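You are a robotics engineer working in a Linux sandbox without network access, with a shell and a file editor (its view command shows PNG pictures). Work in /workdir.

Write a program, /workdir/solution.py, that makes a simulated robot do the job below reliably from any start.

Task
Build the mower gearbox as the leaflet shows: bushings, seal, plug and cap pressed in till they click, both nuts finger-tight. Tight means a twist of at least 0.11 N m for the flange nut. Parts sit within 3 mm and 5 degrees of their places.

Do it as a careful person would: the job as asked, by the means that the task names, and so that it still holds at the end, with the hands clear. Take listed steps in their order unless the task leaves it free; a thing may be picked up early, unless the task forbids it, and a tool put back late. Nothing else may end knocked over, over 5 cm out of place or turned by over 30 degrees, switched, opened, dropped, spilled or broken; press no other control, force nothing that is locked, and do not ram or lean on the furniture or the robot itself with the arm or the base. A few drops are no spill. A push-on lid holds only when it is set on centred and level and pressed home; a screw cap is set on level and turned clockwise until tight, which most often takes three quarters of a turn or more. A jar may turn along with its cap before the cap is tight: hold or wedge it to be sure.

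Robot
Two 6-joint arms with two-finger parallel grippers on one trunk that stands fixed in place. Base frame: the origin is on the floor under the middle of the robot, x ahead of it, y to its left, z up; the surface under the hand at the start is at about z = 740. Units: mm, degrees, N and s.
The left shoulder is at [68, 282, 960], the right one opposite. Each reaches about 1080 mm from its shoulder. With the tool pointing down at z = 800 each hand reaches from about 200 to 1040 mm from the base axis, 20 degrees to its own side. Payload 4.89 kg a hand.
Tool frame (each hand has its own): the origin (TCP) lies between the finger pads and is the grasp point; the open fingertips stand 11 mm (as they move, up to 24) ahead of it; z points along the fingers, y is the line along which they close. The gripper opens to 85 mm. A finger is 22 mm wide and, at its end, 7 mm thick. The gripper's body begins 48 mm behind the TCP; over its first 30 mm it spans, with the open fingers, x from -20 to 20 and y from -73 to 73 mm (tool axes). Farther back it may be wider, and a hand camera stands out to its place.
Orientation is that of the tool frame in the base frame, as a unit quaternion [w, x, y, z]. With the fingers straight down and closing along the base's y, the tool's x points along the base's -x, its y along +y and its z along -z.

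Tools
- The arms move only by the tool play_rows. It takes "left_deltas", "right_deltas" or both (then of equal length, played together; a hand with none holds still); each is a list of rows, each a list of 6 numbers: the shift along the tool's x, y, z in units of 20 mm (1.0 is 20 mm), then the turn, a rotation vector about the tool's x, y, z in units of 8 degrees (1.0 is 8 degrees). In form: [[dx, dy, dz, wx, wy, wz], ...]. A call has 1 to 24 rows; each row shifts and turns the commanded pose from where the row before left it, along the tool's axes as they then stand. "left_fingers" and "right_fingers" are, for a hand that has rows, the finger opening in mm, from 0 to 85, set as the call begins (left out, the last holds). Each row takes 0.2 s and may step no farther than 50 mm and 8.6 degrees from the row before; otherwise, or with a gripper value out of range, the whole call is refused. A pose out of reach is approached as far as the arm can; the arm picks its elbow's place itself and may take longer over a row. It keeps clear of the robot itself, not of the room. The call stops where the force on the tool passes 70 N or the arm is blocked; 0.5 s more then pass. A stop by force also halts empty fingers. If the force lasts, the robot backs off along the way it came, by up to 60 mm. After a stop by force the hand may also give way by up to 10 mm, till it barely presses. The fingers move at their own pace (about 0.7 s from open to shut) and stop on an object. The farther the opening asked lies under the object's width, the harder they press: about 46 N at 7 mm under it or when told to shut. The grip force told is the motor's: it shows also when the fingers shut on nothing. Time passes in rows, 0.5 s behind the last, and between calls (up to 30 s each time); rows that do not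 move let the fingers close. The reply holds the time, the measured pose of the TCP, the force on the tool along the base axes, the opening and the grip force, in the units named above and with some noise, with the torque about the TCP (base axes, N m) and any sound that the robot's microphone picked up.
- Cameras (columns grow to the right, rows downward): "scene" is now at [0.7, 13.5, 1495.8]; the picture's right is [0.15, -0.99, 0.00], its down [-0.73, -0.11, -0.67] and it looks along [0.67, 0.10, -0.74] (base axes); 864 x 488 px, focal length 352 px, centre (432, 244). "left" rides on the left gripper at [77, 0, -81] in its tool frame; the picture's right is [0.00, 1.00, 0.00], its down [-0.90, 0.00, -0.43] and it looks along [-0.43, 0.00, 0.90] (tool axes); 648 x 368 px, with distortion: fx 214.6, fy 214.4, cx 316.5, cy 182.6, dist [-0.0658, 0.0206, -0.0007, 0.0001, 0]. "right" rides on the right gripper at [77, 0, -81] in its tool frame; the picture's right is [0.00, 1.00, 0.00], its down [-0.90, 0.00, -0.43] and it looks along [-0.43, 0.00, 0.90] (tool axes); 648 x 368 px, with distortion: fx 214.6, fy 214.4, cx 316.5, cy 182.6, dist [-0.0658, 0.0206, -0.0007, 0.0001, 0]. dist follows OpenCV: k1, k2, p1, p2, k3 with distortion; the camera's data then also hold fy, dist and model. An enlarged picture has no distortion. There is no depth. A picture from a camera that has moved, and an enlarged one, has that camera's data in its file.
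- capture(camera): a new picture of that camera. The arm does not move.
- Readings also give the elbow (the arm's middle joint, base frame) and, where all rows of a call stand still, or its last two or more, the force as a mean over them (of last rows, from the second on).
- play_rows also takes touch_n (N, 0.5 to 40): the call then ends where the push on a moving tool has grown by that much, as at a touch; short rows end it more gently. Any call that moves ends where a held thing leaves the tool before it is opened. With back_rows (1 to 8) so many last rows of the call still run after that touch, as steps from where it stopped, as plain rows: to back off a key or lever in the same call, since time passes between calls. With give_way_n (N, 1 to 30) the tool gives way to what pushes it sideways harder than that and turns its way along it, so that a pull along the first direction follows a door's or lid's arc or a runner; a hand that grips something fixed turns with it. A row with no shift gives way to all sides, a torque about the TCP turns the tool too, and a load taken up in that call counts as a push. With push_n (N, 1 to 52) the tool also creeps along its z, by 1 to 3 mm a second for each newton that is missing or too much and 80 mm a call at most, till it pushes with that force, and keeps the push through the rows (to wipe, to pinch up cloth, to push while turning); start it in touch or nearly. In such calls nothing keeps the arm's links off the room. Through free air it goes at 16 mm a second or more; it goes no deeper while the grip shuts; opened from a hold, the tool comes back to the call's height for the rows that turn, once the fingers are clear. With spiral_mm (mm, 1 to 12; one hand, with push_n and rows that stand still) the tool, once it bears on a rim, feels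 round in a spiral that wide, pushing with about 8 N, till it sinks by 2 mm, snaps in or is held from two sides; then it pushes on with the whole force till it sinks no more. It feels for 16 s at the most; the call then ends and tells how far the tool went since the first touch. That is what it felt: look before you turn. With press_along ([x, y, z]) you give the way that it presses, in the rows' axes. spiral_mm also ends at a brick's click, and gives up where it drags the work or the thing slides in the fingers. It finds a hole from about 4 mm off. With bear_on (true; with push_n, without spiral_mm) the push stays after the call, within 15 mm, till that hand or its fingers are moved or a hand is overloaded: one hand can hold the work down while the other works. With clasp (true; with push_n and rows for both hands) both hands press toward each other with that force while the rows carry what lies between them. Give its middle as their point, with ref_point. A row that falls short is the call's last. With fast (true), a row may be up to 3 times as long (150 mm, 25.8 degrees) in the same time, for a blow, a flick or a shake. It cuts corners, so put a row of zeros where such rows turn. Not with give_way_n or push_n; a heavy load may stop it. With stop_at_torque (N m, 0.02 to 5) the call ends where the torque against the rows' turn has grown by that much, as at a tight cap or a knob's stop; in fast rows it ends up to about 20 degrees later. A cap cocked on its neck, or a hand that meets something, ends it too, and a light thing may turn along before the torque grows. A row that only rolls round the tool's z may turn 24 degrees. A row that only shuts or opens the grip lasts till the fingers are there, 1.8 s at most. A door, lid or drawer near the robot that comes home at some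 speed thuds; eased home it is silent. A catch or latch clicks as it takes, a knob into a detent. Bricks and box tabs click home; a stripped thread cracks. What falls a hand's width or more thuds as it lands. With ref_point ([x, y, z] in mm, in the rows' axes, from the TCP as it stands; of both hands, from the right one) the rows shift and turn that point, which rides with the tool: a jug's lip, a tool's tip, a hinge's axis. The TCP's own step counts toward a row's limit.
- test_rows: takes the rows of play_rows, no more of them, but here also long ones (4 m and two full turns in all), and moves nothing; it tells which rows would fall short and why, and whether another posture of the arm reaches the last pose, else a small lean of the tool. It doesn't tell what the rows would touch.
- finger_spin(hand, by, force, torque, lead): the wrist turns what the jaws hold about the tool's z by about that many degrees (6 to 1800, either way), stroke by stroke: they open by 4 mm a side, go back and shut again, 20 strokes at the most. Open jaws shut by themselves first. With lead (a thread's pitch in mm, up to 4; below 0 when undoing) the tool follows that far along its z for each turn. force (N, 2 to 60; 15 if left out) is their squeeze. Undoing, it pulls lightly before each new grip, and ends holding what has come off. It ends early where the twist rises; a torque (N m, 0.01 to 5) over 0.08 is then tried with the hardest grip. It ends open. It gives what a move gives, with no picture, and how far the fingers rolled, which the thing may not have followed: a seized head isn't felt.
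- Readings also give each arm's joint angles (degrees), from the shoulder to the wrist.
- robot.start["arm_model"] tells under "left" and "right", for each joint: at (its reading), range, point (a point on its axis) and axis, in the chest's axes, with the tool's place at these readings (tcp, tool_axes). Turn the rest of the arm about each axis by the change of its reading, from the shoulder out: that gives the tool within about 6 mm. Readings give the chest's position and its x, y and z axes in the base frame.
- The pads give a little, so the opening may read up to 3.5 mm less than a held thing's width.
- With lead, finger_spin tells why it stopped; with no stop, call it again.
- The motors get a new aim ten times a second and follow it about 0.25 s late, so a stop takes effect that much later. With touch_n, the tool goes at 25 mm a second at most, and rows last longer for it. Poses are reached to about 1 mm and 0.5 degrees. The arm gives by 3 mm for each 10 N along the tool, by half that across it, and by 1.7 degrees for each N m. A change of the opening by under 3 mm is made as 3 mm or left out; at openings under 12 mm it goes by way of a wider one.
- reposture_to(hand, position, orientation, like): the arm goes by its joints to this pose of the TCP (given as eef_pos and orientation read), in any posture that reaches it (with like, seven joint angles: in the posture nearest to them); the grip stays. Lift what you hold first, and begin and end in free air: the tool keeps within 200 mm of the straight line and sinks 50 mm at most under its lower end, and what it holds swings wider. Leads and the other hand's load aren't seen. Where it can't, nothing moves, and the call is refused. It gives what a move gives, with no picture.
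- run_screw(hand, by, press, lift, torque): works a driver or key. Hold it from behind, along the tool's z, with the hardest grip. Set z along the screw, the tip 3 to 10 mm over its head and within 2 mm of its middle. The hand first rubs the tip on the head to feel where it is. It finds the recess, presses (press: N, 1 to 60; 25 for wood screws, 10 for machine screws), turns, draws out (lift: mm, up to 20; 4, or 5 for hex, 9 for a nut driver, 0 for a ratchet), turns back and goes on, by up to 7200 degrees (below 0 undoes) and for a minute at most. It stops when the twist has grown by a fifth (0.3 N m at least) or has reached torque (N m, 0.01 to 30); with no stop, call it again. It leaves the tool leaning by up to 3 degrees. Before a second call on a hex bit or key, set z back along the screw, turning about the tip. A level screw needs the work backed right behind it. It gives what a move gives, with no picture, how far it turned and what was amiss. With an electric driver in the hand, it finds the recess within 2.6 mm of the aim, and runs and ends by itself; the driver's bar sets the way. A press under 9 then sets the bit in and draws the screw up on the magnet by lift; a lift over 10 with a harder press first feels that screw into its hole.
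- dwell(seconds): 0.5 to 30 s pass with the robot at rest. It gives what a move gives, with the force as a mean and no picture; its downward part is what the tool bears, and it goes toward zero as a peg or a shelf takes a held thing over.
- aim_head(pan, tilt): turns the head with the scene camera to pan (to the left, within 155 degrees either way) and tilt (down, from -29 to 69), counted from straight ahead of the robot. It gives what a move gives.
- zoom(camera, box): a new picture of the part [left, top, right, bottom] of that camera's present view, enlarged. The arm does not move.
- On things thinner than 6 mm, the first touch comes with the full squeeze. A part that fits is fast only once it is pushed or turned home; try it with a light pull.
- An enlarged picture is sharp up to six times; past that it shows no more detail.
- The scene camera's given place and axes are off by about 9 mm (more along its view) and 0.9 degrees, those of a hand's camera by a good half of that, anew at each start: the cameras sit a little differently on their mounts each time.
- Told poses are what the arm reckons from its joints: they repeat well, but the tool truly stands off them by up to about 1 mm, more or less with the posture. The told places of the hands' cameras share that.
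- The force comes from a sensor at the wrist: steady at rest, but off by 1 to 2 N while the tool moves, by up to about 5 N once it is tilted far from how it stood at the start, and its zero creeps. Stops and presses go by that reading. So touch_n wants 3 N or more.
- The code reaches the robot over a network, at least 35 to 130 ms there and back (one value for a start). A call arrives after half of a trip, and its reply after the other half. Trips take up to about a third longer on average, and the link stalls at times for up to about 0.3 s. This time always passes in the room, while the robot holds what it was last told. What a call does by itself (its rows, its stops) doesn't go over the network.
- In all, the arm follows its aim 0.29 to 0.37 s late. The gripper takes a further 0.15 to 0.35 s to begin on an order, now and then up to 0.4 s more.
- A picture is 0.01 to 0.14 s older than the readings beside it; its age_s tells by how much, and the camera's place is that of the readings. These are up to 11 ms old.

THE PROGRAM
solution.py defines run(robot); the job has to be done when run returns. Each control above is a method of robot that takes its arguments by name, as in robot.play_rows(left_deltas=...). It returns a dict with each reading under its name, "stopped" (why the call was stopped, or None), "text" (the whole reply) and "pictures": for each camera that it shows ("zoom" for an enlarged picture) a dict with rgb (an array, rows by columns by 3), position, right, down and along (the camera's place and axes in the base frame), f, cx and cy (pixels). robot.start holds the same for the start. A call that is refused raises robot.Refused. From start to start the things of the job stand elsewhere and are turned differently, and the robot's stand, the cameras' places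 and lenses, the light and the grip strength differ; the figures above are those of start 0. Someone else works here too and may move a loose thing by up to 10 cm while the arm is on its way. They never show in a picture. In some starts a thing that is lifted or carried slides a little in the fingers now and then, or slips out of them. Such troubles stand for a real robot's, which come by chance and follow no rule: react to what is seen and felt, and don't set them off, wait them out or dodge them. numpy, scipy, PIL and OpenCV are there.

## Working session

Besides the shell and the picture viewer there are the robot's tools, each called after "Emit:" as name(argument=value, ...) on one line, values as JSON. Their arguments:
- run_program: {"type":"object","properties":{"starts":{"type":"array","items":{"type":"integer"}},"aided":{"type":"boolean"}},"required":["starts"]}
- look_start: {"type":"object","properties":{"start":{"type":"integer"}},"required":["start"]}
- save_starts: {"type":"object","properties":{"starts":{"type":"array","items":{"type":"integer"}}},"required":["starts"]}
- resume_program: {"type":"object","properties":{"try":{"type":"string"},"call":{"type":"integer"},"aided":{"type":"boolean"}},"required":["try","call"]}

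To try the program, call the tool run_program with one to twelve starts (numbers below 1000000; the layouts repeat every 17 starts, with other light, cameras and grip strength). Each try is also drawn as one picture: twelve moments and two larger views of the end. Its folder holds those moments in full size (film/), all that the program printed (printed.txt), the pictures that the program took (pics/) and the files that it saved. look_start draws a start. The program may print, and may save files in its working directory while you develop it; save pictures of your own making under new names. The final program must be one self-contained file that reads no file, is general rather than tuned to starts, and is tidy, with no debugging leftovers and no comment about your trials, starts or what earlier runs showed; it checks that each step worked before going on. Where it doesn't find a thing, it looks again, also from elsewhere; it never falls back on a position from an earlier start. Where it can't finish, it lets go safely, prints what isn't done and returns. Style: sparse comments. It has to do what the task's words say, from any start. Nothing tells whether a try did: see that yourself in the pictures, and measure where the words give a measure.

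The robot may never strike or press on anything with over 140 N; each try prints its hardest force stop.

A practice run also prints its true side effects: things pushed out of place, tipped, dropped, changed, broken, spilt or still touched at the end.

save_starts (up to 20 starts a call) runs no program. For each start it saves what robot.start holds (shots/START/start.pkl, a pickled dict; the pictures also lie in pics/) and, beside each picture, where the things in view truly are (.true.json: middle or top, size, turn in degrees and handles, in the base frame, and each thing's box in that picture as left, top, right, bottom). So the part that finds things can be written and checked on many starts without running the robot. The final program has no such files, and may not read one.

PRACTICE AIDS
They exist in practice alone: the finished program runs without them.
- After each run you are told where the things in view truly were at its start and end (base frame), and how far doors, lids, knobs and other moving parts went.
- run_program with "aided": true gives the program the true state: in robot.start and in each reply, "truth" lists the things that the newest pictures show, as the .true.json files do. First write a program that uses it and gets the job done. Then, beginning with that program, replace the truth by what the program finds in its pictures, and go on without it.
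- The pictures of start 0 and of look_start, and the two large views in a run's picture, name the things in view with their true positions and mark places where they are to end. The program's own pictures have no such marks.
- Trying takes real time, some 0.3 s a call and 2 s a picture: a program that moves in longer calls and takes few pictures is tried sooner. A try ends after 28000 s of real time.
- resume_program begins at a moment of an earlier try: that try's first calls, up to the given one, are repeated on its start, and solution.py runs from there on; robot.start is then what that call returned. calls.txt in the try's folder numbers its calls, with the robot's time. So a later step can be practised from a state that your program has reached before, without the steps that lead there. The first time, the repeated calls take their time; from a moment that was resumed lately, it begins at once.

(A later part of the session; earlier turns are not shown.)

```bash
cd /workdir; cat dev/src/10_geometry.py dev/src/20_shapes.py
```

```text
"""Builds the mower gearbox in the order of its leaflet.

Every part has an edge model that is found and fitted in the pictures of the hand cameras.
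Poses are 4 x 4 matrices in mm; a part's origin is the middle of its foot, its z points up.
"""
from collections import namedtuple
from contextlib import suppress
from copy import copy
from itertools import combinations, product

import cv2
import numpy as np
from numpy.linalg import inv, norm
from scipy.optimize import least_squares
from scipy.spatial.transform import Rotation


class Trouble(Exception):
    """A step did not work out."""


# ---------------------------------------------------------------- poses

def move(x=0.0, y=0.0, z=0.0):
    T = np.eye(4)
    T[:3, 3] = x, y, z
    return T


def turn(x=0.0, y=0.0, z=0.0):
    T = np.eye(4)
    T[:3, :3] = Rotation.from_rotvec([x, y, z], degrees=True).as_matrix()
    return T


def above(T, height):
    return move(z=height) @ T


def screw(v):
    return move(*v[:3]) @ turn(*v[3:])


def gap(A, B):
    """Shift and turn that lead from A to B, in the axes of A."""
    D = inv(A) @ B
    return np.r_[D[:3, 3], Rotation.from_matrix(D[:3, :3]).as_rotvec(degrees=True)]


def apply(T, points):
    return np.asarray(points, float) @ T[:3, :3].T + T[:3, 3]


def wrap(angle, period=360.0):
    return (angle + period / 2) % period - period / 2


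def heading(T):
    q = Rotation.from_matrix(T[:3, :3]).as_quat()
    return wrap(2 * np.degrees(np.arctan2(q[2], q[3])))


def bearing(v):
    return np.degrees(np.arctan2(v[1], v[0]))


def lean(T):
    return np.degrees(np.arccos(np.clip(T[2, 2], -1, 1)))


def level(T, z):
    """The pose set upright at this height."""
    return move(*T[:2, 3], z) @ turn(z=heading(T))


DOWN = turn(y=180)


def tool(point, yaw, pitch=0.0):
    """Fingers down; at yaw 0 the camera is on the robot's side and a negative pitch points away from it."""
    return move(*point) @ turn(z=yaw) @ DOWN @ turn(y=pitch)


# ---------------------------------------------------------------- shapes

def ring(r, z, x=0.0, y=0.0):
    a = np.linspace(0, 2 * np.pi, int(np.clip(5 * r, 20, 72)), endpoint=False)
    return np.c_[x + r * np.cos(a), y + r * np.sin(a), 0 * a + z, -np.sin(a), np.cos(a), 0 * a]


def line(a, b, pitch=2.0):
    a, d = np.array(a, float), np.subtract(b, a)
    n = max(1, round(norm(d) / pitch))
    return np.c_[a + np.outer(np.arange(n) + 0.5, d / n), np.tile(d / norm(d), (n, 1))]


def outline(plan, z, pitch=1.3):
    return np.vstack([line([*a, z], [*b, z], pitch) for a, b in zip(plan, np.roll(plan, -1, 0))])


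def hexagon(flats):
    a = np.radians(np.arange(0, 360, 60))
    return np.c_[np.cos(a), np.sin(a)] * flats / np.sqrt(3)


def teeth(count, z):
    """Gear outline of module 2 with a tooth on the x axis."""
    flank = [(count - 2.6, 1.18 + count / 38), (count, 1.42), (count + 1.65, 0.6)]
    tooth = np.array([(r, -w) for r, w in flank] + flank[::-1])
    return outline(np.vstack([tooth @ turn(z=-k * 360 / count)[:2, :2] for k in range(count)]), z, 2.5)


def crests(count, z0, z1):
    """The edges along the tips of a gear's teeth."""
    tips = [apply(turn(z=k * 360 / count), (count + 1.65, y, 0))[:2] for k in range(count) for y in (-0.6, 0.6)]
    return np.vstack([line((*p, z0), (*p, z1), count / 10) for p in tips])


def rod(r, z0, z1, bore=0.0, x=0.0, y=0.0):
    return x, y, r, z0, z1, bore


def box(x0, x1, y0, y1, z0, z1):
    return min(x0, x1), min(y0, y1), z0, max(x0, x1), max(y0, y1), z1


def corners(b):
    return np.stack(np.meshgrid(*np.reshape(b, (2, 3)).T), -1).reshape(-1, 3)


class Shape:
    """Level edges, upright ribs, rods that show their sides, and fill and boxes that only hide and hinder.

    The edges under it, and those of its boxes, count only where all are asked for.
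    """

    def __init__(self, name, edges, rods=(), fill=(), boxes=(), period=0.0, ribs=(), under=()):
        self.name, self.period, self.ribs = name, period, ribs
        self.edges = np.vstack([np.zeros((0, 6)), *edges])
        self.rods = np.reshape(rods, (-1, 6)).astype(float)
        self.tubes = np.reshape([*rods, *fill], (-1, 6)).astype(float)
        self.boxes = np.reshape(boxes, (-1, 6)).astype(float)
        skin = [ring(r, z, x, y) for x, y, r, z0, z1, _ in self.tubes for z in np.linspace(z0, z1, 2 + int(z1 - z0) // 8)]
        for x0, y0, z0, x1, y1, z1 in self.boxes:
            plan = [(x0, y0), (x1, y0), (x1, y1), (x0, y1)]
            skin += [outline(plan, z, 3.0) for z in np.linspace(z0, z1, 2 + int(z1 - z0) // 8)[1:-1]]
            under = [*under, outline(plan, z0, 3.0), outline(plan, z1, 3.0), *(line((*p, z0), (*p, z1), 4.0) for p in plan)]
        self.all_edges = np.vstack([self.edges, *under])
        self.skin = np.vstack([self.all_edges, *skin])[:, :3]
        self.height = self.skin[:, 2].max()
        self.radius = norm(self.skin[:, :2], axis=1).max()
        self.size = max(self.height / 2, self.radius)

    def lines(self, eye, every):
        """The edges that may show from there."""
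        ribs = [] if every else list(self.ribs)
        for x, y, r, z0, z1, _ in self.rods:
            d = eye[:2] - (x, y)
            if norm(d) > 1.5 * r and z1 - z0 > 3:
                angles = np.arctan2(d[1], d[0]) + np.array([1, -1]) * np.arccos(r / norm(d))
                ribs += [(x + r * np.cos(a), y + r * np.sin(a), z0 + 0.5, z1 - 0.5, 1.2) for a in angles]
        sides = [line((x, y, z0), (x, y, z1), pitch * norm(eye - (x, y, z1)) / norm(eye[:2] - (x, y)))
                 for x, y, z0, z1, pitch in ribs]
        return np.vstack([self.all_edges if every else self.edges, *sides])

    def body(self):
        """Points that lie close together all over a round part."""
        rings = [ring(r, z) for _, _, r, z0, z1, _ in self.tubes for z in np.linspace(z0, z1, 2 + int(z1 - z0))]
        return np.vstack([self.all_edges, *rings])[:, :3]

    def tops(self):
        """Points on the upper faces of the boxes."""
        return np.vstack([np.zeros((0, 3))] + [np.mgrid[x0 + 2:x1:5, y0 + 2:y1:5, z:z + 1].reshape(3, -1).T
                                               for x0, y0, _, x1, y1, z in self.boxes])

    def solids(self):
        """The corner points of each convex piece."""
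        tubes = [np.vstack([ring(r, z0, x, y), ring(r, z1, x, y)])[:, :3] for x, y, r, z0, z1, _ in self.tubes]
        return tubes + [corners(b) for b in self.boxes]

    def hides(self, points, eye, margin):
        """Whether the solids, grown by the margin, lie between the points and the eye."""
        p, d = points[:, None], (eye - points)[:, None] + 1e-9
        near, far = (self.boxes[:, :3] - margin - p) / d, (self.boxes[:, 3:] + margin - p) / d
        depth = np.minimum(np.maximum(near, far).min(2), 1) - np.maximum(np.minimum(near, far).max(2), 0)
        off, flat = p[..., :2] - self.tubes[:, :2], (d[..., :2] ** 2).sum(2)
        middle = -(off * d[..., :2]).sum(2) / flat

        def half(r):
            return np.sqrt(np.maximum(middle ** 2 - ((off ** 2).sum(2) - np.maximum(r, 0) ** 2) / flat, 0))

        outer, inner = half(self.tubes[:, 2] + margin), half(self.tubes[:, 5] - margin * (self.tubes[:, 5] > 0))
        low, high = ((self.tubes[:, k] + s * margin - p[..., 2]) / d[..., 2] for k, s in ((3, -1), (4, 1)))
        a = np.maximum(np.maximum(np.minimum(low, high), middle - outer), 0)
        b = np.minimum(np.minimum(np.maximum(low, high), middle + outer), 1)
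        through = b - a - np.maximum(np.minimum(b, middle + inner) - np.maximum(a, middle - inner), 0)
        return (np.hstack([depth, through]) * norm(d, axis=2) > 0.2).any(1)


BORES = (-45.0, -7.0, 31.0)
STUDS = ((-78.0, 28.0), (78.0, -28.0))
DOWEL_HOLES = ((78.0, 28.0), (-78.0, -28.0))


def ear(x, y, z):
    s = np.sign(x)
    return [line((s * 87.5, y - 5, z), (s * 87.5, y + 5, z), 1.3),
            *(line((x - 5, y + k, z), (x + 5, y + k, z), 1.3) for k in (-10, 10))]


def case_shape():
    edges, boxes = [ring(8.9, 12, x) for x in BORES], [box(-63.85, 63.85, -32.85, 32.85, 0, 12)]
    for s in (1, -1):
        edges += [line((-60, s * 38, 24), (60, s * 38, 24), 3), line((s * 69, -14, 24), (s * 69, 14, 24)),
                  line((-58, s * 32.85, 24), (58, s * 32.85, 24), 3), line((s * 63.85, -28, 24), (s * 63.85, 28, 24))]
        boxes += [box(-69, 69, s * 32.85, s * 38, 0, 24), box(s * 63.85, s * 69, -38, 38, 0, 24)]
    for x, y in STUDS + DOWEL_HOLES:
        edges += [*ear(x, y, 24), ring(3, 71, x, y) if x * y < 0 else ring(6.05, 24, x, y)]
        boxes.append(box(x - 9.5, x + 9.5, y - 10, y + 10, 0, 24))
    return Shape("case", edges, [rod(3.75, 26, 54, 0, *p) for p in STUDS],
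                 [rod(4, 54, 70, 0, *p) for p in STUDS], boxes, 360)


def cover_shape():
    edges = [ring(r, z, x) for x in BORES for r, z in ((11.5, 45), (5.8, 45))]
    boxes = [box(-69, 69, -38, 38, 0, 33)]
    for s in (1, -1):
        edges += [line((-60, s * 38, 33), (60, s * 38, 33), 3), line((s * 69, -14, 33), (s * 69, 14, 33))]
    for x, y in STUDS + DOWEL_HOLES:
        top = 33 if x * y < 0 else 22
        edges += ear(x, y, top) + [ring(4.45, 33, x, y)] * (top == 33)
        boxes.append(box(x - 9.5, x + 9.5, y - 10, y + 10, 0, top))
    return Shape("cover", edges, [rod(12.4, 33, 44.1, 5.3, x) for x in BORES], (), boxes, 360)


CASE, COVER = case_shape(), cover_shape()
RACK_HOLES = ((25, 0), (25, 60), (25, -58), (-28, 60), (-28, 5))
RACK = Shape("rack", [outline([(50, 90), (-50, 90), (-50, -90), (50, -90)], 18, 4), *(ring(5.9, 18, *p) for p in RACK_HOLES)],
             boxes=[box(-50, 50, -90, 90, 0, 18)], period=360)
BUSHING = Shape("bushing", [ring(10.8, 11.5), ring(11, 7.7), ring(6.25, 11.7), ring(5.25, 10.6)],
                [rod(11, 7.7, 11.3, 5.25), rod(7.6, 1, 7.7, 5.25)], under=[ring(7.6, 0.9), ring(5.4, 0), ring(7.6, 7.7)])
INPUT = Shape("input shaft",
              [teeth(12, 23.2), ring(7.5, 46.2), ring(5, 65.5), outline(hexagon(7.95), 80.3), ring(3, 90.4), ring(2.1, 91.3)],
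              [rod(7.5, 23.2, 46.2), rod(5, 46.8, 65.5), rod(3, 81.5, 90.4), rod(5, 1.2, 12.5)],
              [rod(12, 13, 23.2), rod(4.1, 65.5, 80.3)], period=60, ribs=[(*p, 67, 78.5, 0.4) for p in hexagon(8)],
              under=[teeth(12, 13), crests(12, 13, 23), ring(3.8, 0), ring(5, 1.2)])
IDLER = Shape("idler shaft", [ring(3.8, 55), ring(4.95, 53.75), ring(4.95, 1.25)], [rod(4.95, 1.25, 53.75)],
              under=[ring(3.8, 0)])
CLUSTER = Shape("cluster gear", [teeth(26, 10), teeth(12, 32), ring(5.9, 32)],
                fill=[rod(26, 0, 10, 5.3), rod(12.5, 10, 32, 5.9)], period=180,
                under=[teeth(26, 0), crests(26, 0, 10), ring(5.9, 0)])
OUTPUT = Shape("output gear", [teeth(26, 34.9), ring(9.4, 46), ring(8.6, 46.8), ring(4.96, 86.2), ring(3.6, 87.7)],
               [rod(9.4, 34.9, 46), rod(4.96, 46.8, 86.2), rod(5, 1.2, 12.5)],
               [rod(26, 25, 34.9), rod(9.4, 12.5, 25)], period=360 / 26,
               under=[teeth(26, 25), crests(26, 25, 35), ring(9.4, 13), ring(3.8, 0), ring(5, 1.2)])
DOWEL = Shape("dowel pin", [ring(3.7, 21.2), ring(5, 19.8), ring(5, 1.3)], [rod(5, 1.3, 19.8)], under=[ring(3.7, 0)])
NUT = Shape("flange nut", [outline(hexagon(13.7), 11.9), ring(4.5, 12), ring(8.8, 1.6), ring(8.8, 0.3)],
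            fill=[rod(6.9, 1.8, 12, 4.4), rod(8.75, 0, 1.8, 4.4)], period=60,
            under=[ring(4.5, 0), *(line((*p, 2.2), (*p, 11.4), 1) for p in hexagon(13.9))])
PLUG = Shape("vent plug", [ring(6.5, 17.8), ring(8, 16.3), ring(8, 8)], [rod(8, 8, 16.3), rod(5.1, 1, 8)],
             under=[ring(4.1, 0), ring(5.1, 1)])
SEAL = Shape("oil seal", [ring(11.4, 8), ring(12.1, 7.1), ring(12.1, 0.6), ring(6.3, 8), ring(5.3, 7)],
             [rod(12.1, 0.6, 7.1, 5.3)], under=[ring(11.4, 0), ring(6.3, 0)])
PULLEY = Shape("pulley", [ring(23.9, 15), ring(23.9, 1), outline(hexagon(10.6), 15), outline(hexagon(8.5), 13.8)],
               fill=[rod(23.9, 13.5, 15, 6), rod(23.9, 0, 1.5, 4.3), rod(16, 1.5, 13.5, 4.9)], period=60,
               under=[ring(23.9, 13.5), ring(23.9, 0)])
CAP = Shape("push cap", [ring(7, 12.3), ring(9, 10.3), ring(9, 0.3)], [rod(9, 0.3, 10.3, 3.1)], [rod(7, 10.3, 12.3)],
            under=[ring(4.2, 0), ring(3.1, 1.1)])

# Count; a ring on a top face (radius, height); that face's tint (red, yellow, lightness).
KIT = {
    BUSHING: (3, 8.6, 11.7, (0.38, 0.62, -0.3)),
    INPUT: (1, 8.8, 23.2, (0.03, 0.03, -0.2)),
    IDLER: (1, 2, 55, (0.04, 0.0, -0.85)),
    CLUSTER: (1, 19, 10, (0.2, 0.75, -0.1)),
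    OUTPUT: (1, 17, 34.9, (0.02, 0.0, -0.45)),
    DOWEL: (2, 2, 21.2, (0.08, 0.07, 0.05)),
    NUT: (2, 5.6, 12, (0.22, 0.68, -0.1)),
    PLUG: (1, 4, 17.8, (0.02, 0.05, 0.35)),
    SEAL: (1, 8.8, 8, (0.74, 0.22, -0.5)),
    PULLEY: (1, 16, 15, (0.02, 0.0, -0.7)),
    CAP: (1, 4.5, 12.3, (-0.38, -0.45, -0.4)),
}
# The leans at which a part can come to rest, and the parts that are alike at both ends.
RESTS = {
    BUSHING: (67, 180), INPUT: (99,), IDLER: (90,), CLUSTER: (123, 180), OUTPUT: (47, 113), DOWEL: (90,),
    NUT: (101, 180), PLUG: (68, 90, 180), SEAL: (90,), PULLEY: (90,), CAP: (90, 180),
}
REVERSIBLE = (IDLER, DOWEL, SEAL, PULLEY)


def resting(shape, tilt):
    """The pose at this lean with the middle over the origin, on a flat or on two teeth."""
    spin = {NUT: 30, INPUT: 15, CLUSTER: 180 / 26, OUTPUT: 180 / 26}.get(shape, 0)
    T = turn(y=tilt) @ turn(z=spin) @ move(z=-shape.height / 2)
    return above(T, -apply(T, shape.skin)[:, 2].min())


def fingertip(opening):
    """How far the fingertips stand ahead of the TCP."""
    return np.interp(opening, [0, 12, 20, 30, 40, 55, 70, 85], [23.4, 24, 24, 23.4, 22.6, 20.2, 16.2, 11])


def gripper_boxes(opening):
    y, tip = opening / 2, fingertip(opening)
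    boxes = [box(-21, 21, -75, 75, -100, -48), box(-56, 40, -40, 40, -240, -80), box(40, 101, -17, 17, -125, -80)]
    for s in (1, -1):
        boxes += [box(-11, 11, s * y, s * (y + 7.5), tip - 38, tip),
                  box(-11, 11, s * y, s * (y + 14), tip - 42, tip - 6),
                  box(-20, 20, s * min(y + 5, 24), s * (y + 33), -48, tip - 39),
                  box(-20, 20, s * min(y + 5, 14), s * min(y + 44, 75), -48, min(tip - 52, -34))]
    return np.array(boxes)


def clearance(T, opening, cloud):
    """The least distance between the gripper at this pose and a cloud of points, 30 mm at the most."""
    points = apply(inv(T), cloud)
    points = points[(np.abs(points[:, :2]) < 130).all(1) & (points[:, 2] < 54)][:, None]
    boxes = gripper_boxes(opening)
    out = np.maximum(boxes[:, :3] - points, points - boxes[:, 3:])
    return float((norm(np.maximum(out, 0), axis=2) + np.minimum(out.max(2), 0)).min(initial=30.0))


class Thing:
    def __init__(self, shape, T):
        self.shape, self.T, self.examined = shape, T, False

    @property
    def place(self):
        return self.T[:3, 3]

    @property
    def middle(self):
        return apply(self.T, [0, 0, self.shape.height / 2])

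    @property
    def fallen(self):
        return lean(self.T) > 20

    def skin(self):
        return apply(self.T, self.shape.skin)

    def hides(self, points, eye, margin):
        back = inv(self.T)
        return self.shape.hides(apply(back, points), apply(back, eye), margin)

    def edges(self, eye, others=(), every=False):
        """Points and directions of the edges that the eye sees."""
        local = self.shape.lines(apply(inv(self.T), eye), every or self.fallen)
        points, along = apply(self.T, local[:, :3]), local[:, 3:] @ self.T[:3, :3].T
        seen = ~self.hides(points, eye, -0.15)
        for other in others:
            if other is not self and seen.any():
                seen[seen] = ~other.hides(points[seen], eye, 0.6)
        return points[seen], along[seen]
```

```bash
cd /workdir; cat dev/src/30_vision.py
```

```text
# ---------------------------------------------------------------- vision

BENCH = 740.0
CAMERA_SLACK = (4, 4, 8, 0.6, 0.6, 0.6)


def edge_field(image, faint):
    """Edge direction as a doubled angle; its length nears 1 on edges that are stronger than faint."""
    gx, gy = (cv2.Sobel(image, cv2.CV_32F, k, 1 - k, scale=1 / 8) for k in (1, 0))
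    xx, yy, xy = (cv2.transform(a * b, np.ones((1, 3))) for a, b in ((gx, gx), (gy, gy), (gx, gy)))
    return cv2.divide(cv2.merge([xx - yy, 2 * xy]), cv2.merge([xx + yy + faint ** 2] * 2))


def doubled(normals):
    return np.stack([normals[..., 0] ** 2 - normals[..., 1] ** 2, 2 * normals[..., 0] * normals[..., 1]], -1)


def sample(image, uv):
    grid = np.float32(uv).reshape(-1, uv.shape[-2], 2)
    out = cv2.remap(image, grid, None, cv2.INTER_LINEAR, borderMode=cv2.BORDER_REPLICATE)
    return out.reshape(*uv.shape[:-1], -1)


def told_pose(picture):
    T = move(*picture["position"])
    T[:3, :3] = Rotation.from_matrix(np.c_[picture["right"], picture["down"], picture["along"]]).as_matrix()
    return T


class Camera:
    """What has been learnt about a camera: its pose in its told pose, and the tints of grey and of the bench."""

    def __init__(self):
        self.reset()

    def reset(self):
        self.fix, self.grey, self.wood, self.bench = np.eye(4), np.zeros(2), np.zeros(2), BENCH


class View:
    """An enlarged picture; blockers are the things that rode in front of the camera."""

    def __init__(self, picture, camera, blockers=()):
        self.rgb, self.told, self.camera, self.blockers = picture["rgb"], told_pose(picture), camera, list(blockers)
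        self.K = np.array([[picture["f"], 0, picture["cx"]], [0, picture["f"], picture["cy"]], [0, 0, 1]])
        self.image = cv2.GaussianBlur(np.log(np.float32(self.rgb) + 12), (0, 0), 0.9)
        self.field, self.heeded = edge_field(self.image, 0.02), np.ones(self.rgb.shape[:2], "u1")
        self.light = np.median(self.image[::8, ::8, 1])

    @property
    def T(self):
        return self.told @ self.camera.fix

    @property
    def eye(self):
        return self.T[:3, 3]

    def project(self, points):
        q = apply(inv(self.T), points) @ self.K.T
        return q[..., :2] / np.maximum(q[..., 2:], 1.0)

    def shows(self, uv):
        return ((uv > 3) & (uv < np.array(self.rgb.shape[1::-1]) - 4)).all(-1)

    def uncovered(self, things=()):
        """A mask of the picture without the blockers and these things."""
        mask = np.ones(self.rgb.shape[:2], "u1")
        for thing in [*self.blockers, *things]:
            for solid in thing.shape.solids():
                q = apply(inv(self.T) @ thing.T, solid) @ self.K.T
                if q[:, 2].min() > 5:
                    cv2.fillConvexPoly(mask, cv2.convexHull(np.int32(q[:, :2] / q[:, 2:])), 0)
        return cv2.erode(mask, np.ones((5, 5)))

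    def trace(self, thing, others=(), every=False):
        """The visible edge points, their pixels and their normals in the picture."""
        points, along = thing.edges(self.eye, [*self.blockers, *others], every)
        uv = self.project(points)
        t = self.project(points + 0.1 * along) - uv
        normals = np.c_[t[:, 1], -t[:, 0]] / (norm(t, axis=1)[:, None] + 1e-9)
        keep = self.shows(uv)
        return points[keep], uv[keep], normals[keep]

    def sees(self, thing, others, share):
        """Whether more than this share of the thing's edges can show."""
        return len(self.trace(thing, others)[0]) > max(share * len(thing.edges(self.eye)[0]), 12)

    def support(self, thing, others=()):
        """From 0 where the picture has nothing to do with the thing to 1 where it shows all its edges."""
        _, uv, normals = self.trace(thing, others)
        if len(uv) < 12:
            return 0.0
        heeded = sample(self.heeded, uv)
        return float((sample(self.field, uv) * doubled(normals) * heeded).sum() / max(heeded.sum(), 0.7 * len(uv)))

    def without(self, things, wholly):
        """The same view, heedless of the edges of these things; some of them are left out wholly."""
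        view = copy(self)
        view.heeded = self.uncovered(wholly)
        for thing in (thing for thing in things if thing not in wholly):
            for point, uv, normal in zip(*self.trace(thing, things, True)):
                scale = self.K[0, 0] / norm(point - self.eye)
                ends = np.int32(uv + 0.5 + np.outer((2, -2), normal[::-1] * (scale, -scale)))
                cv2.line(view.heeded, *ends.tolist(), 0, int(2.5 * scale + 2))
        return view

    def seek(self, uv, normals, span):
        """Distance along each normal to the likeliest edge, and that edge's strength."""
        t = np.arange(-span - 1, span + 1.01, 0.5)
        spots, beside = uv[:, None] + t[:, None] * normals[:, None], normals[:, None, ::-1] * (1, -1)
        profile = sum(sample(self.image, spots + k * beside) for k in (-1.5, 0, 1.5)) / 3
        slope, t = norm(profile[:, 2:] - profile[:, :-2], axis=2), t[2:-2]
        a, b, c = slope[:, :-2], slope[:, 1:-1], slope[:, 2:]
        merit = ((b >= a) & (b >= c)) * np.minimum(b, 0.06) * np.exp(-(t / span) ** 2)
        k = np.arange(len(uv)), merit.argmax(1)
        shift = t[k[1]] + 0.25 * (a[k] - c[k]) / np.minimum(a[k] - 2 * b[k] + c[k], -1e-6)
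        return shift, b[k] * (merit[k] > 0)

    def tint(self, points):
        """Redness, yellowness and lightness at these points, counted from the castings' grey."""
        r, g, b = np.moveaxis(sample(self.image, self.project(points)), -1, 0)
        return np.stack([r - g - self.camera.grey[0], g - b - self.camera.grey[1], g - self.light], -1)


def fit(thing, views, slack, spans=(1.0, 0.6, 0.4, 0.3), others=(), frame=np.eye(4), with_camera=False):
    """Moves the thing onto its edges and returns its support.

    slack: how far it may be off (mm and degrees) in the frame, which is given in its own axes;
    spans: the search distances in mm. With with_camera the camera's correction is fitted too.
    """
    start, fix = thing.T @ frame, views[0].camera.fix
    weight = 1 / np.r_[slack, CAMERA_SLACK if with_camera else []]
    for span in spans:
        rows, shifts, trust, scales = [], [], [], []
        for view in views:
            points, uv, normals = view.trace(thing, others)
            if len(uv) < 8:
                continue
            T = view.T
            q = apply(inv(T), points)
            scale = view.K[0, 0] / q[:, 2]
            reach = max(span * np.median(scale), 2.0)
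            shift, strength = view.seek(uv, normals, reach)
            pull = np.c_[normals, -(normals * q[:, :2]).sum(1) / q[:, 2]] * scale[:, None] @ T[:3, :3].T
            rows.append(np.hstack([
                sign * np.c_[pull @ F[:3, :3], np.radians(np.cross(points - F[:3, 3], pull)) @ F[:3, :3]]
                for sign, F in [(1, thing.T @ frame), (-1, T)][:1 + with_camera]]))
            shifts.append(shift)
            trust.append(np.minimum(strength / 0.04, 1) ** 2 * (strength > 0.008))
            scales.append(np.full(len(uv), max(reach / 4, 0.5)))
        if not rows:
            return 0.0
        A, b, trust, scales = np.vstack(rows), *map(np.concatenate, (shifts, trust, scales))
        drift = np.r_[gap(start, thing.T @ frame), gap(np.eye(4), fix) if with_camera else []]
        step = np.zeros(len(weight))
        for ease in (3, 1.5, 1, 1):
            w = 0.3 * trust / (1 + ((b - A @ step) / (ease * scales)) ** 2)
            step = np.linalg.solve(A.T * w @ A + np.diag(weight ** 2), A.T * w @ b - weight ** 2 * drift)
        thing.T = thing.T @ frame @ screw(step[:6]) @ inv(frame)
        if with_camera:
            fix[:] = fix @ screw(step[6:])
    return float(np.mean([view.support(thing, others) for view in views]))


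def fit_best(thing, view, groups, slack, spans, others=(), frame=np.eye(4)):
    """Fits the thing from the likeliest pose of each group and keeps the best fit; returns its support."""
    tries = [max((Thing(thing.shape, T) for T in poses), key=lambda t: view.support(t, others)) for poses in groups]
    supports = [fit(t, [view], slack, spans, others, frame) for t in tries]
    thing.T = tries[int(np.argmax(supports))].T
    return max(supports)


def phases(thing):
    """Groups of poses that turn a toothed or six-sided thing about its axis."""
    period = thing.shape.period % 360
    angles = np.arange(-period / 2, period / 2, 40 / thing.shape.radius) if period else [0]
    return [[thing.T @ turn(z=a) for a in part] for part in np.array_split(angles, 4 if period else 1)]


class TopView:
    """The edges of some views, laid on level planes of a patch of the bench; res is in mm a pixel."""

    def __init__(self, views, low, high, res, bench):
        self.low, self.res, self.bench = np.array(low, float), res, bench
        self.size = tuple(int(n) for n in np.subtract(high, low) / res)
        self.sheets, self.spectra = [self.flatten(view) for view in views], {}
        self.grid = tuple(cv2.getOptimalDFTSize(n + int(40 / res)) for n in self.size[::-1])

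    def flatten(self, view):
        h, w = view.rgb.shape[:2]
        eye, T = view.eye, view.T
        rays = np.array([[0, 0, 1], [w, 0, 1], [0, h, 1], [w, h, 1]]) @ (T[:3, :3] @ inv(view.K)).T
        spread = eye[:2] + rays[:, :2] * (eye[2] - self.bench) / np.maximum(-rays[:, 2:], 0.3)
        low = np.maximum(spread.min(0), self.low - 80)
        size = np.maximum((np.minimum(spread.max(0), self.low + np.array(self.size) * self.res + 80) - low) / self.res, 8)
        size = int(size[0]), int(size[1])
        H = view.K @ inv(T)[:3] @ np.array([[self.res, 0, low[0]], [0, self.res, low[1]], [0, 0, self.bench], [0, 0, 1]])
        shrink = self.res * view.K[0, 0] / (eye[2] - self.bench)
        image = cv2.GaussianBlur(view.image, (0, 0), 0.5 * shrink) if shrink > 1.3 else view.image
        image = cv2.warpPerspective(image, H, size, flags=cv2.INTER_LINEAR | cv2.WARP_INVERSE_MAP,
                                    borderMode=cv2.BORDER_REPLICATE)
        valid, heeded = (cv2.warpPerspective(mask, H, size, flags=cv2.INTER_NEAREST | cv2.WARP_INVERSE_MAP)
                         for mask in (view.uncovered(), view.heeded))
        valid = np.float32(cv2.erode(valid, np.ones((5, 5))))
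        field = edge_field(image, 0.035)
        field -= cv2.blur(field, (13, 13)) * 0.7
        return np.dstack([field * (valid * heeded)[..., None], valid]), low, eye

    def spectrum(self, z):
        """The spectrum of the edges at this height over the bench."""
        if z not in self.spectra:
            total = 0
            for sheet, low, eye in self.sheets:
                k = (eye[2] - self.bench) / (eye[2] - self.bench - z)
                M = np.c_[k * np.eye(2), (eye[:2] + k * (self.low - eye[:2]) - low) / self.res]
                total = total + cv2.warpAffine(sheet, M, self.size, flags=cv2.INTER_LINEAR | cv2.WARP_INVERSE_MAP)
            field = np.zeros((*self.grid, 2), "f4")
            field[:self.size[1], :self.size[0]] = total[..., :2] / np.maximum(total[..., 2:], 1)
            self.spectra[z] = cv2.dft(field)
        return self.spectra[z]

    def heat(self, points, along):
        """How well these edges, given about a point of the bench, match at each place."""
        flat = norm(along[:, :2], axis=1) > 0.7
        points, along = points[flat], along[flat, :2] / norm(along[flat, :2], axis=1)[:, None]
        total, left = np.zeros((*self.grid, 2), "f4"), np.ones(len(points), bool)
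        while left.any():
            layer = left & (points[:, 2] > points[left, 2].max() - 3 * self.res)
            left &= ~layer
            if layer.sum() < 0.08 * len(points):
                continue
            xy, votes = points[layer, :2] / self.res, -doubled(along[layer])
            kernel, cell, part = np.zeros_like(total), np.int32(np.floor(xy)), xy % 1
            for i, j in np.ndindex(2, 2):
                share = np.abs(1 - i - part[:, 0]) * np.abs(1 - j - part[:, 1])
                np.add.at(kernel, (cell[:, 1] + j, cell[:, 0] + i), votes * share[:, None])
            spectrum = self.spectrum(round(points[layer, 2].mean() / self.res) * self.res)
            total += cv2.mulSpectrums(spectrum, cv2.dft(kernel), 0, conjB=True)
        return cv2.idft(total, flags=cv2.DFT_SCALE)[:self.size[1], :self.size[0], 0] / max(len(points), 1)

    def find(self, shape, stances, count=1, eye=(0, 0, 2000)):
        """The best matches as (score, thing); a stance is a pose about a point of the bench."""
        self.spectra.clear()
        best, which = np.full(self.size[::-1], -1, "f4"), np.zeros(self.size[::-1], int)
        for k, stance in enumerate(stances):
            heat = self.heat(*Thing(shape, stance).edges(np.array(eye, float)))
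            which[heat > best] = k
            best = np.maximum(best, heat)
        found = []
        for _ in range(count):
            j, i = np.unravel_index(best.argmax(), best.shape)
            spot = move(*(self.low + self.res * np.array([i, j])), self.bench)
            found.append((float(best[j, i]), Thing(shape, spot @ stances[which[j, i]])))
            cv2.circle(best, (int(i), int(j)), int(min(shape.radius + 4, 40) / self.res), -1, -1)
        return found


STANDING = (2, 2, 0.2, 0.005, 0.005, 3)
LYING = (2, 2, 0.3, 0.005, 0.005, 8)
LEANING = (3, 3, 4, 8, 8, 8)
ROUGH = (3, 3, 6, 0.3, 0.3, 3)


def spot(thing, view, reach, others=(), slack=STANDING, swing=180):
    """Finds a thing that stands up to reach mm and swing degrees off where it was thought to be."""
    shape, place = thing.shape, thing.place
    res, half = np.clip(shape.radius / 50, 0.3, 1.4), shape.radius + reach
    swing = min(swing, shape.period / 2, 15 if shape is CLUSTER else 180)
    step = np.degrees(2.2 * res / shape.radius)
    stances = [move(*-place) @ thing.T @ turn(z=a) for a in np.arange(-swing, swing + 0.01, step)]
    top = TopView([view], place[:2] - half, place[:2] + half, res, place[2])
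    thing.T = top.find(shape, stances, 1, view.eye - place)[0][1].T
    spans = res * np.array([2.5, 2, 1.2, 0.8, 0.6])
    fit(thing, [view], slack, spans[:3], others)
    return fit_best(thing, view, phases(thing), slack, spans, others)


def stances(shape, z=0.0, tilt=0, res=1.0):
    """Poses about a point of the bench that differ by a little more than the pixels tell apart."""
    if tilt % 180:
        period, count = 180 if shape in REVERSIBLE else 360, max(24, int(3 * shape.size / res))
    else:
        period = {INPUT: 30, CLUSTER: 360 / 26}.get(shape, shape.period)
        count = 90 if period == 360 else 4 if period else 1
    T = resting(shape, tilt) if tilt else np.eye(4)
    return [move(z=z) @ turn(z=a) @ T for a in np.linspace(0, period, count, endpoint=False)]


def fit_level(thing, views, slack, spans, others=()):
    """Fits a thing however it lies; the slack is along and about the base's axes."""
    return fit(thing, views, slack, spans, others, inv(thing.T) @ move(*thing.middle))


def make_out_lie(shape, views, place, heights, tilts=None):
    """How a part stands, lies or leans near a place, as (support, thing)."""
    res, half = np.clip(shape.size / 25, 0.5, 1.2), shape.size + 18
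    spans, found = res * np.array([5, 4, 3, 2, 1.2, 0.8]), []
    for view, z in product(views, heights):
        top = TopView([view], place[:2] - half, place[:2] + half, res, view.camera.bench + z)
        for tilt in tilts or (0, *RESTS[shape]):
            for group in np.array_split(stances(shape, 0, tilt, res), 6 if tilt % 180 else 1):
                thing = top.find(shape, group, 1, view.eye - (*place[:2], top.bench))[0][1]
                slack = LEANING if tilts else LYING
                fit_level(thing, [view], LYING, spans[2:4])
                found.append((fit_level(thing, views, slack, spans[1:]) - 0.05 * bool(z) - 0.05 * bool(tilts), thing))
    for _, thing in sorted(found, key=lambda hit: -hit[0])[:4]:
        free = Thing(shape, thing.T)
        found.append((fit_level(free, views, LEANING, spans) - 0.08, free))
    return max(found, key=lambda hit: hit[0])


def fit_ends(thing, view, slack=STANDING):
    """Decides which way round a bare casting or the rack stands."""
    return fit_best(thing, view, [[thing.T], [thing.T @ turn(z=180)]], slack, (2, 1.5, 1, 0.8))


def spot_casting(thing, view, reach, others):
    """Finds a level casting; it is fitted from several poses, since many of its edges run side by side."""
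    before, slack = thing.T, (2, 2, 0.4, 0.005, 0.005, 3)
    spot(thing, view, reach, others, slack, 8)
    shifts = [(0, 0, 0), (4, 0, 0), (-4, 0, 0), *product([0], (-3.5, 3.5), (-2.5, 0, 2.5))]
    groups = [[before]] + [[thing.T @ move(x, y) @ turn(z=a)] for x, y, a in shifts]
    return fit_best(thing, view, groups, slack, (2.5, 2, 1.5, 1, 0.7), others)


def spot_leaning(thing, view, others):
    """Finds a casting that may rest on something, as (support, pose)."""
    found, rests = [], [*product((-20, -10, 0, 10, 20), (-14, -7, 0, 7, 14), [0]), *product([0], [0], range(10, 60, 10))]
    for end, (x, y, z) in product((0, 180), rests):
        T = thing.T @ turn(z=end) @ move(z=24) @ turn(x, y) @ move(z=-24)
        seen = Thing(thing.shape, above(T, thing.place[2] + z - apply(T, thing.shape.skin)[:, 2].min()))
        found.append((spot(seen, view, 22, others, LEANING, 8), seen.T))
    return max(found, key=lambda hit: hit[0])


def range_find(shape, T, view):
    """Finds a casting in the view of an uncorrected camera, as (support, pose)."""
    tries = [Thing(shape, above(T, z)) for z in range(-24, 25, 8)]
    return max(((spot(t, view, 25, slack=ROUGH, swing=5), t.T) for t in tries), key=lambda hit: hit[0])


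def calibrate(thing, views):
    """Corrects the camera's place on its hand from views of the case or cover; returns the support."""
    fix, marks = views[0].camera.fix, [(x, y, 28) for x in (-60, 60) for y in (-30, 30)]
    ways = [(T, [range_find(thing.shape, T, view) for view in views]) for T in (thing.T, thing.T @ turn(z=180))]
    start, hits = max(ways, key=lambda way: sum(support for support, _ in way[1]))
    seen = [view.project(apply(T, marks)) for view, (_, T) in zip(views, hits)]

    def misfit(x):
        fix[:], thing.T = screw(x[:6]), start @ move(*x[6:9]) @ turn(z=x[9])
        pixels = [view.project(apply(thing.T, marks)) for view in views]
        return np.r_[np.ravel(np.subtract(pixels, seen)), x[:6] / CAMERA_SLACK]

    misfit(least_squares(misfit, np.zeros(10), loss="soft_l1").x)
    support = fit(thing, views, (3, 3, 3, 0.005, 0.005, 2), (1.5, 1.2, 1, 0.8, 0.6), with_camera=True)
    face = apply(thing.T, [(x, y, 12 if thing.shape is CASE else 33) for x in range(-50, 51, 10) for y in (-17, 17)])
    camera = views[0].camera
    camera.grey = camera.grey + np.median(np.vstack([view.tint(face) for view in views]), axis=0)[:2]
    camera.bench = thing.place[2]
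    return support


def off_colour(thing, views):
    """How much the thing's top differs from the colour of its kind; under 1 is usual, and it may glare."""
    _, r, z, tint = KIT[thing.shape]
    points = apply(thing.T, ring(r, z - 2 * thing.fallen)[:, :3])
    seen = [np.median(view.tint(points), axis=0) for view in views]
    glare = [np.mean(sample(view.rgb, view.project(points)).max(1) > 250) for view in views]
    return np.mean(norm(np.subtract(seen, tint) / (0.2, 0.25, 0.7), axis=1) / np.add(1, glare))


def bare(views, points, things=()):
    """Which points of the bench show bare wood in at least one view, and which are seen past the things."""
    wood, seen = np.zeros(points.shape[:-1], bool), np.zeros(points.shape[:-1], bool)
    for view in views:
        uv = view.project(points)
        inside = view.shows(uv) & (sample(view.uncovered(things), uv)[..., 0] > 0)
        tint, (a, b) = view.tint(points), view.camera.wood
        along, across = tint @ (a, b, 0) / (a * a + b * b), tint @ (b, -a, 0) / np.hypot(a, b)
        wood |= inside & (along > 0.55) & (along < 1.9) & (np.abs(across) < 0.065) & (np.abs(tint[..., 2]) < 0.85)
        seen |= inside
    return wood, seen
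```

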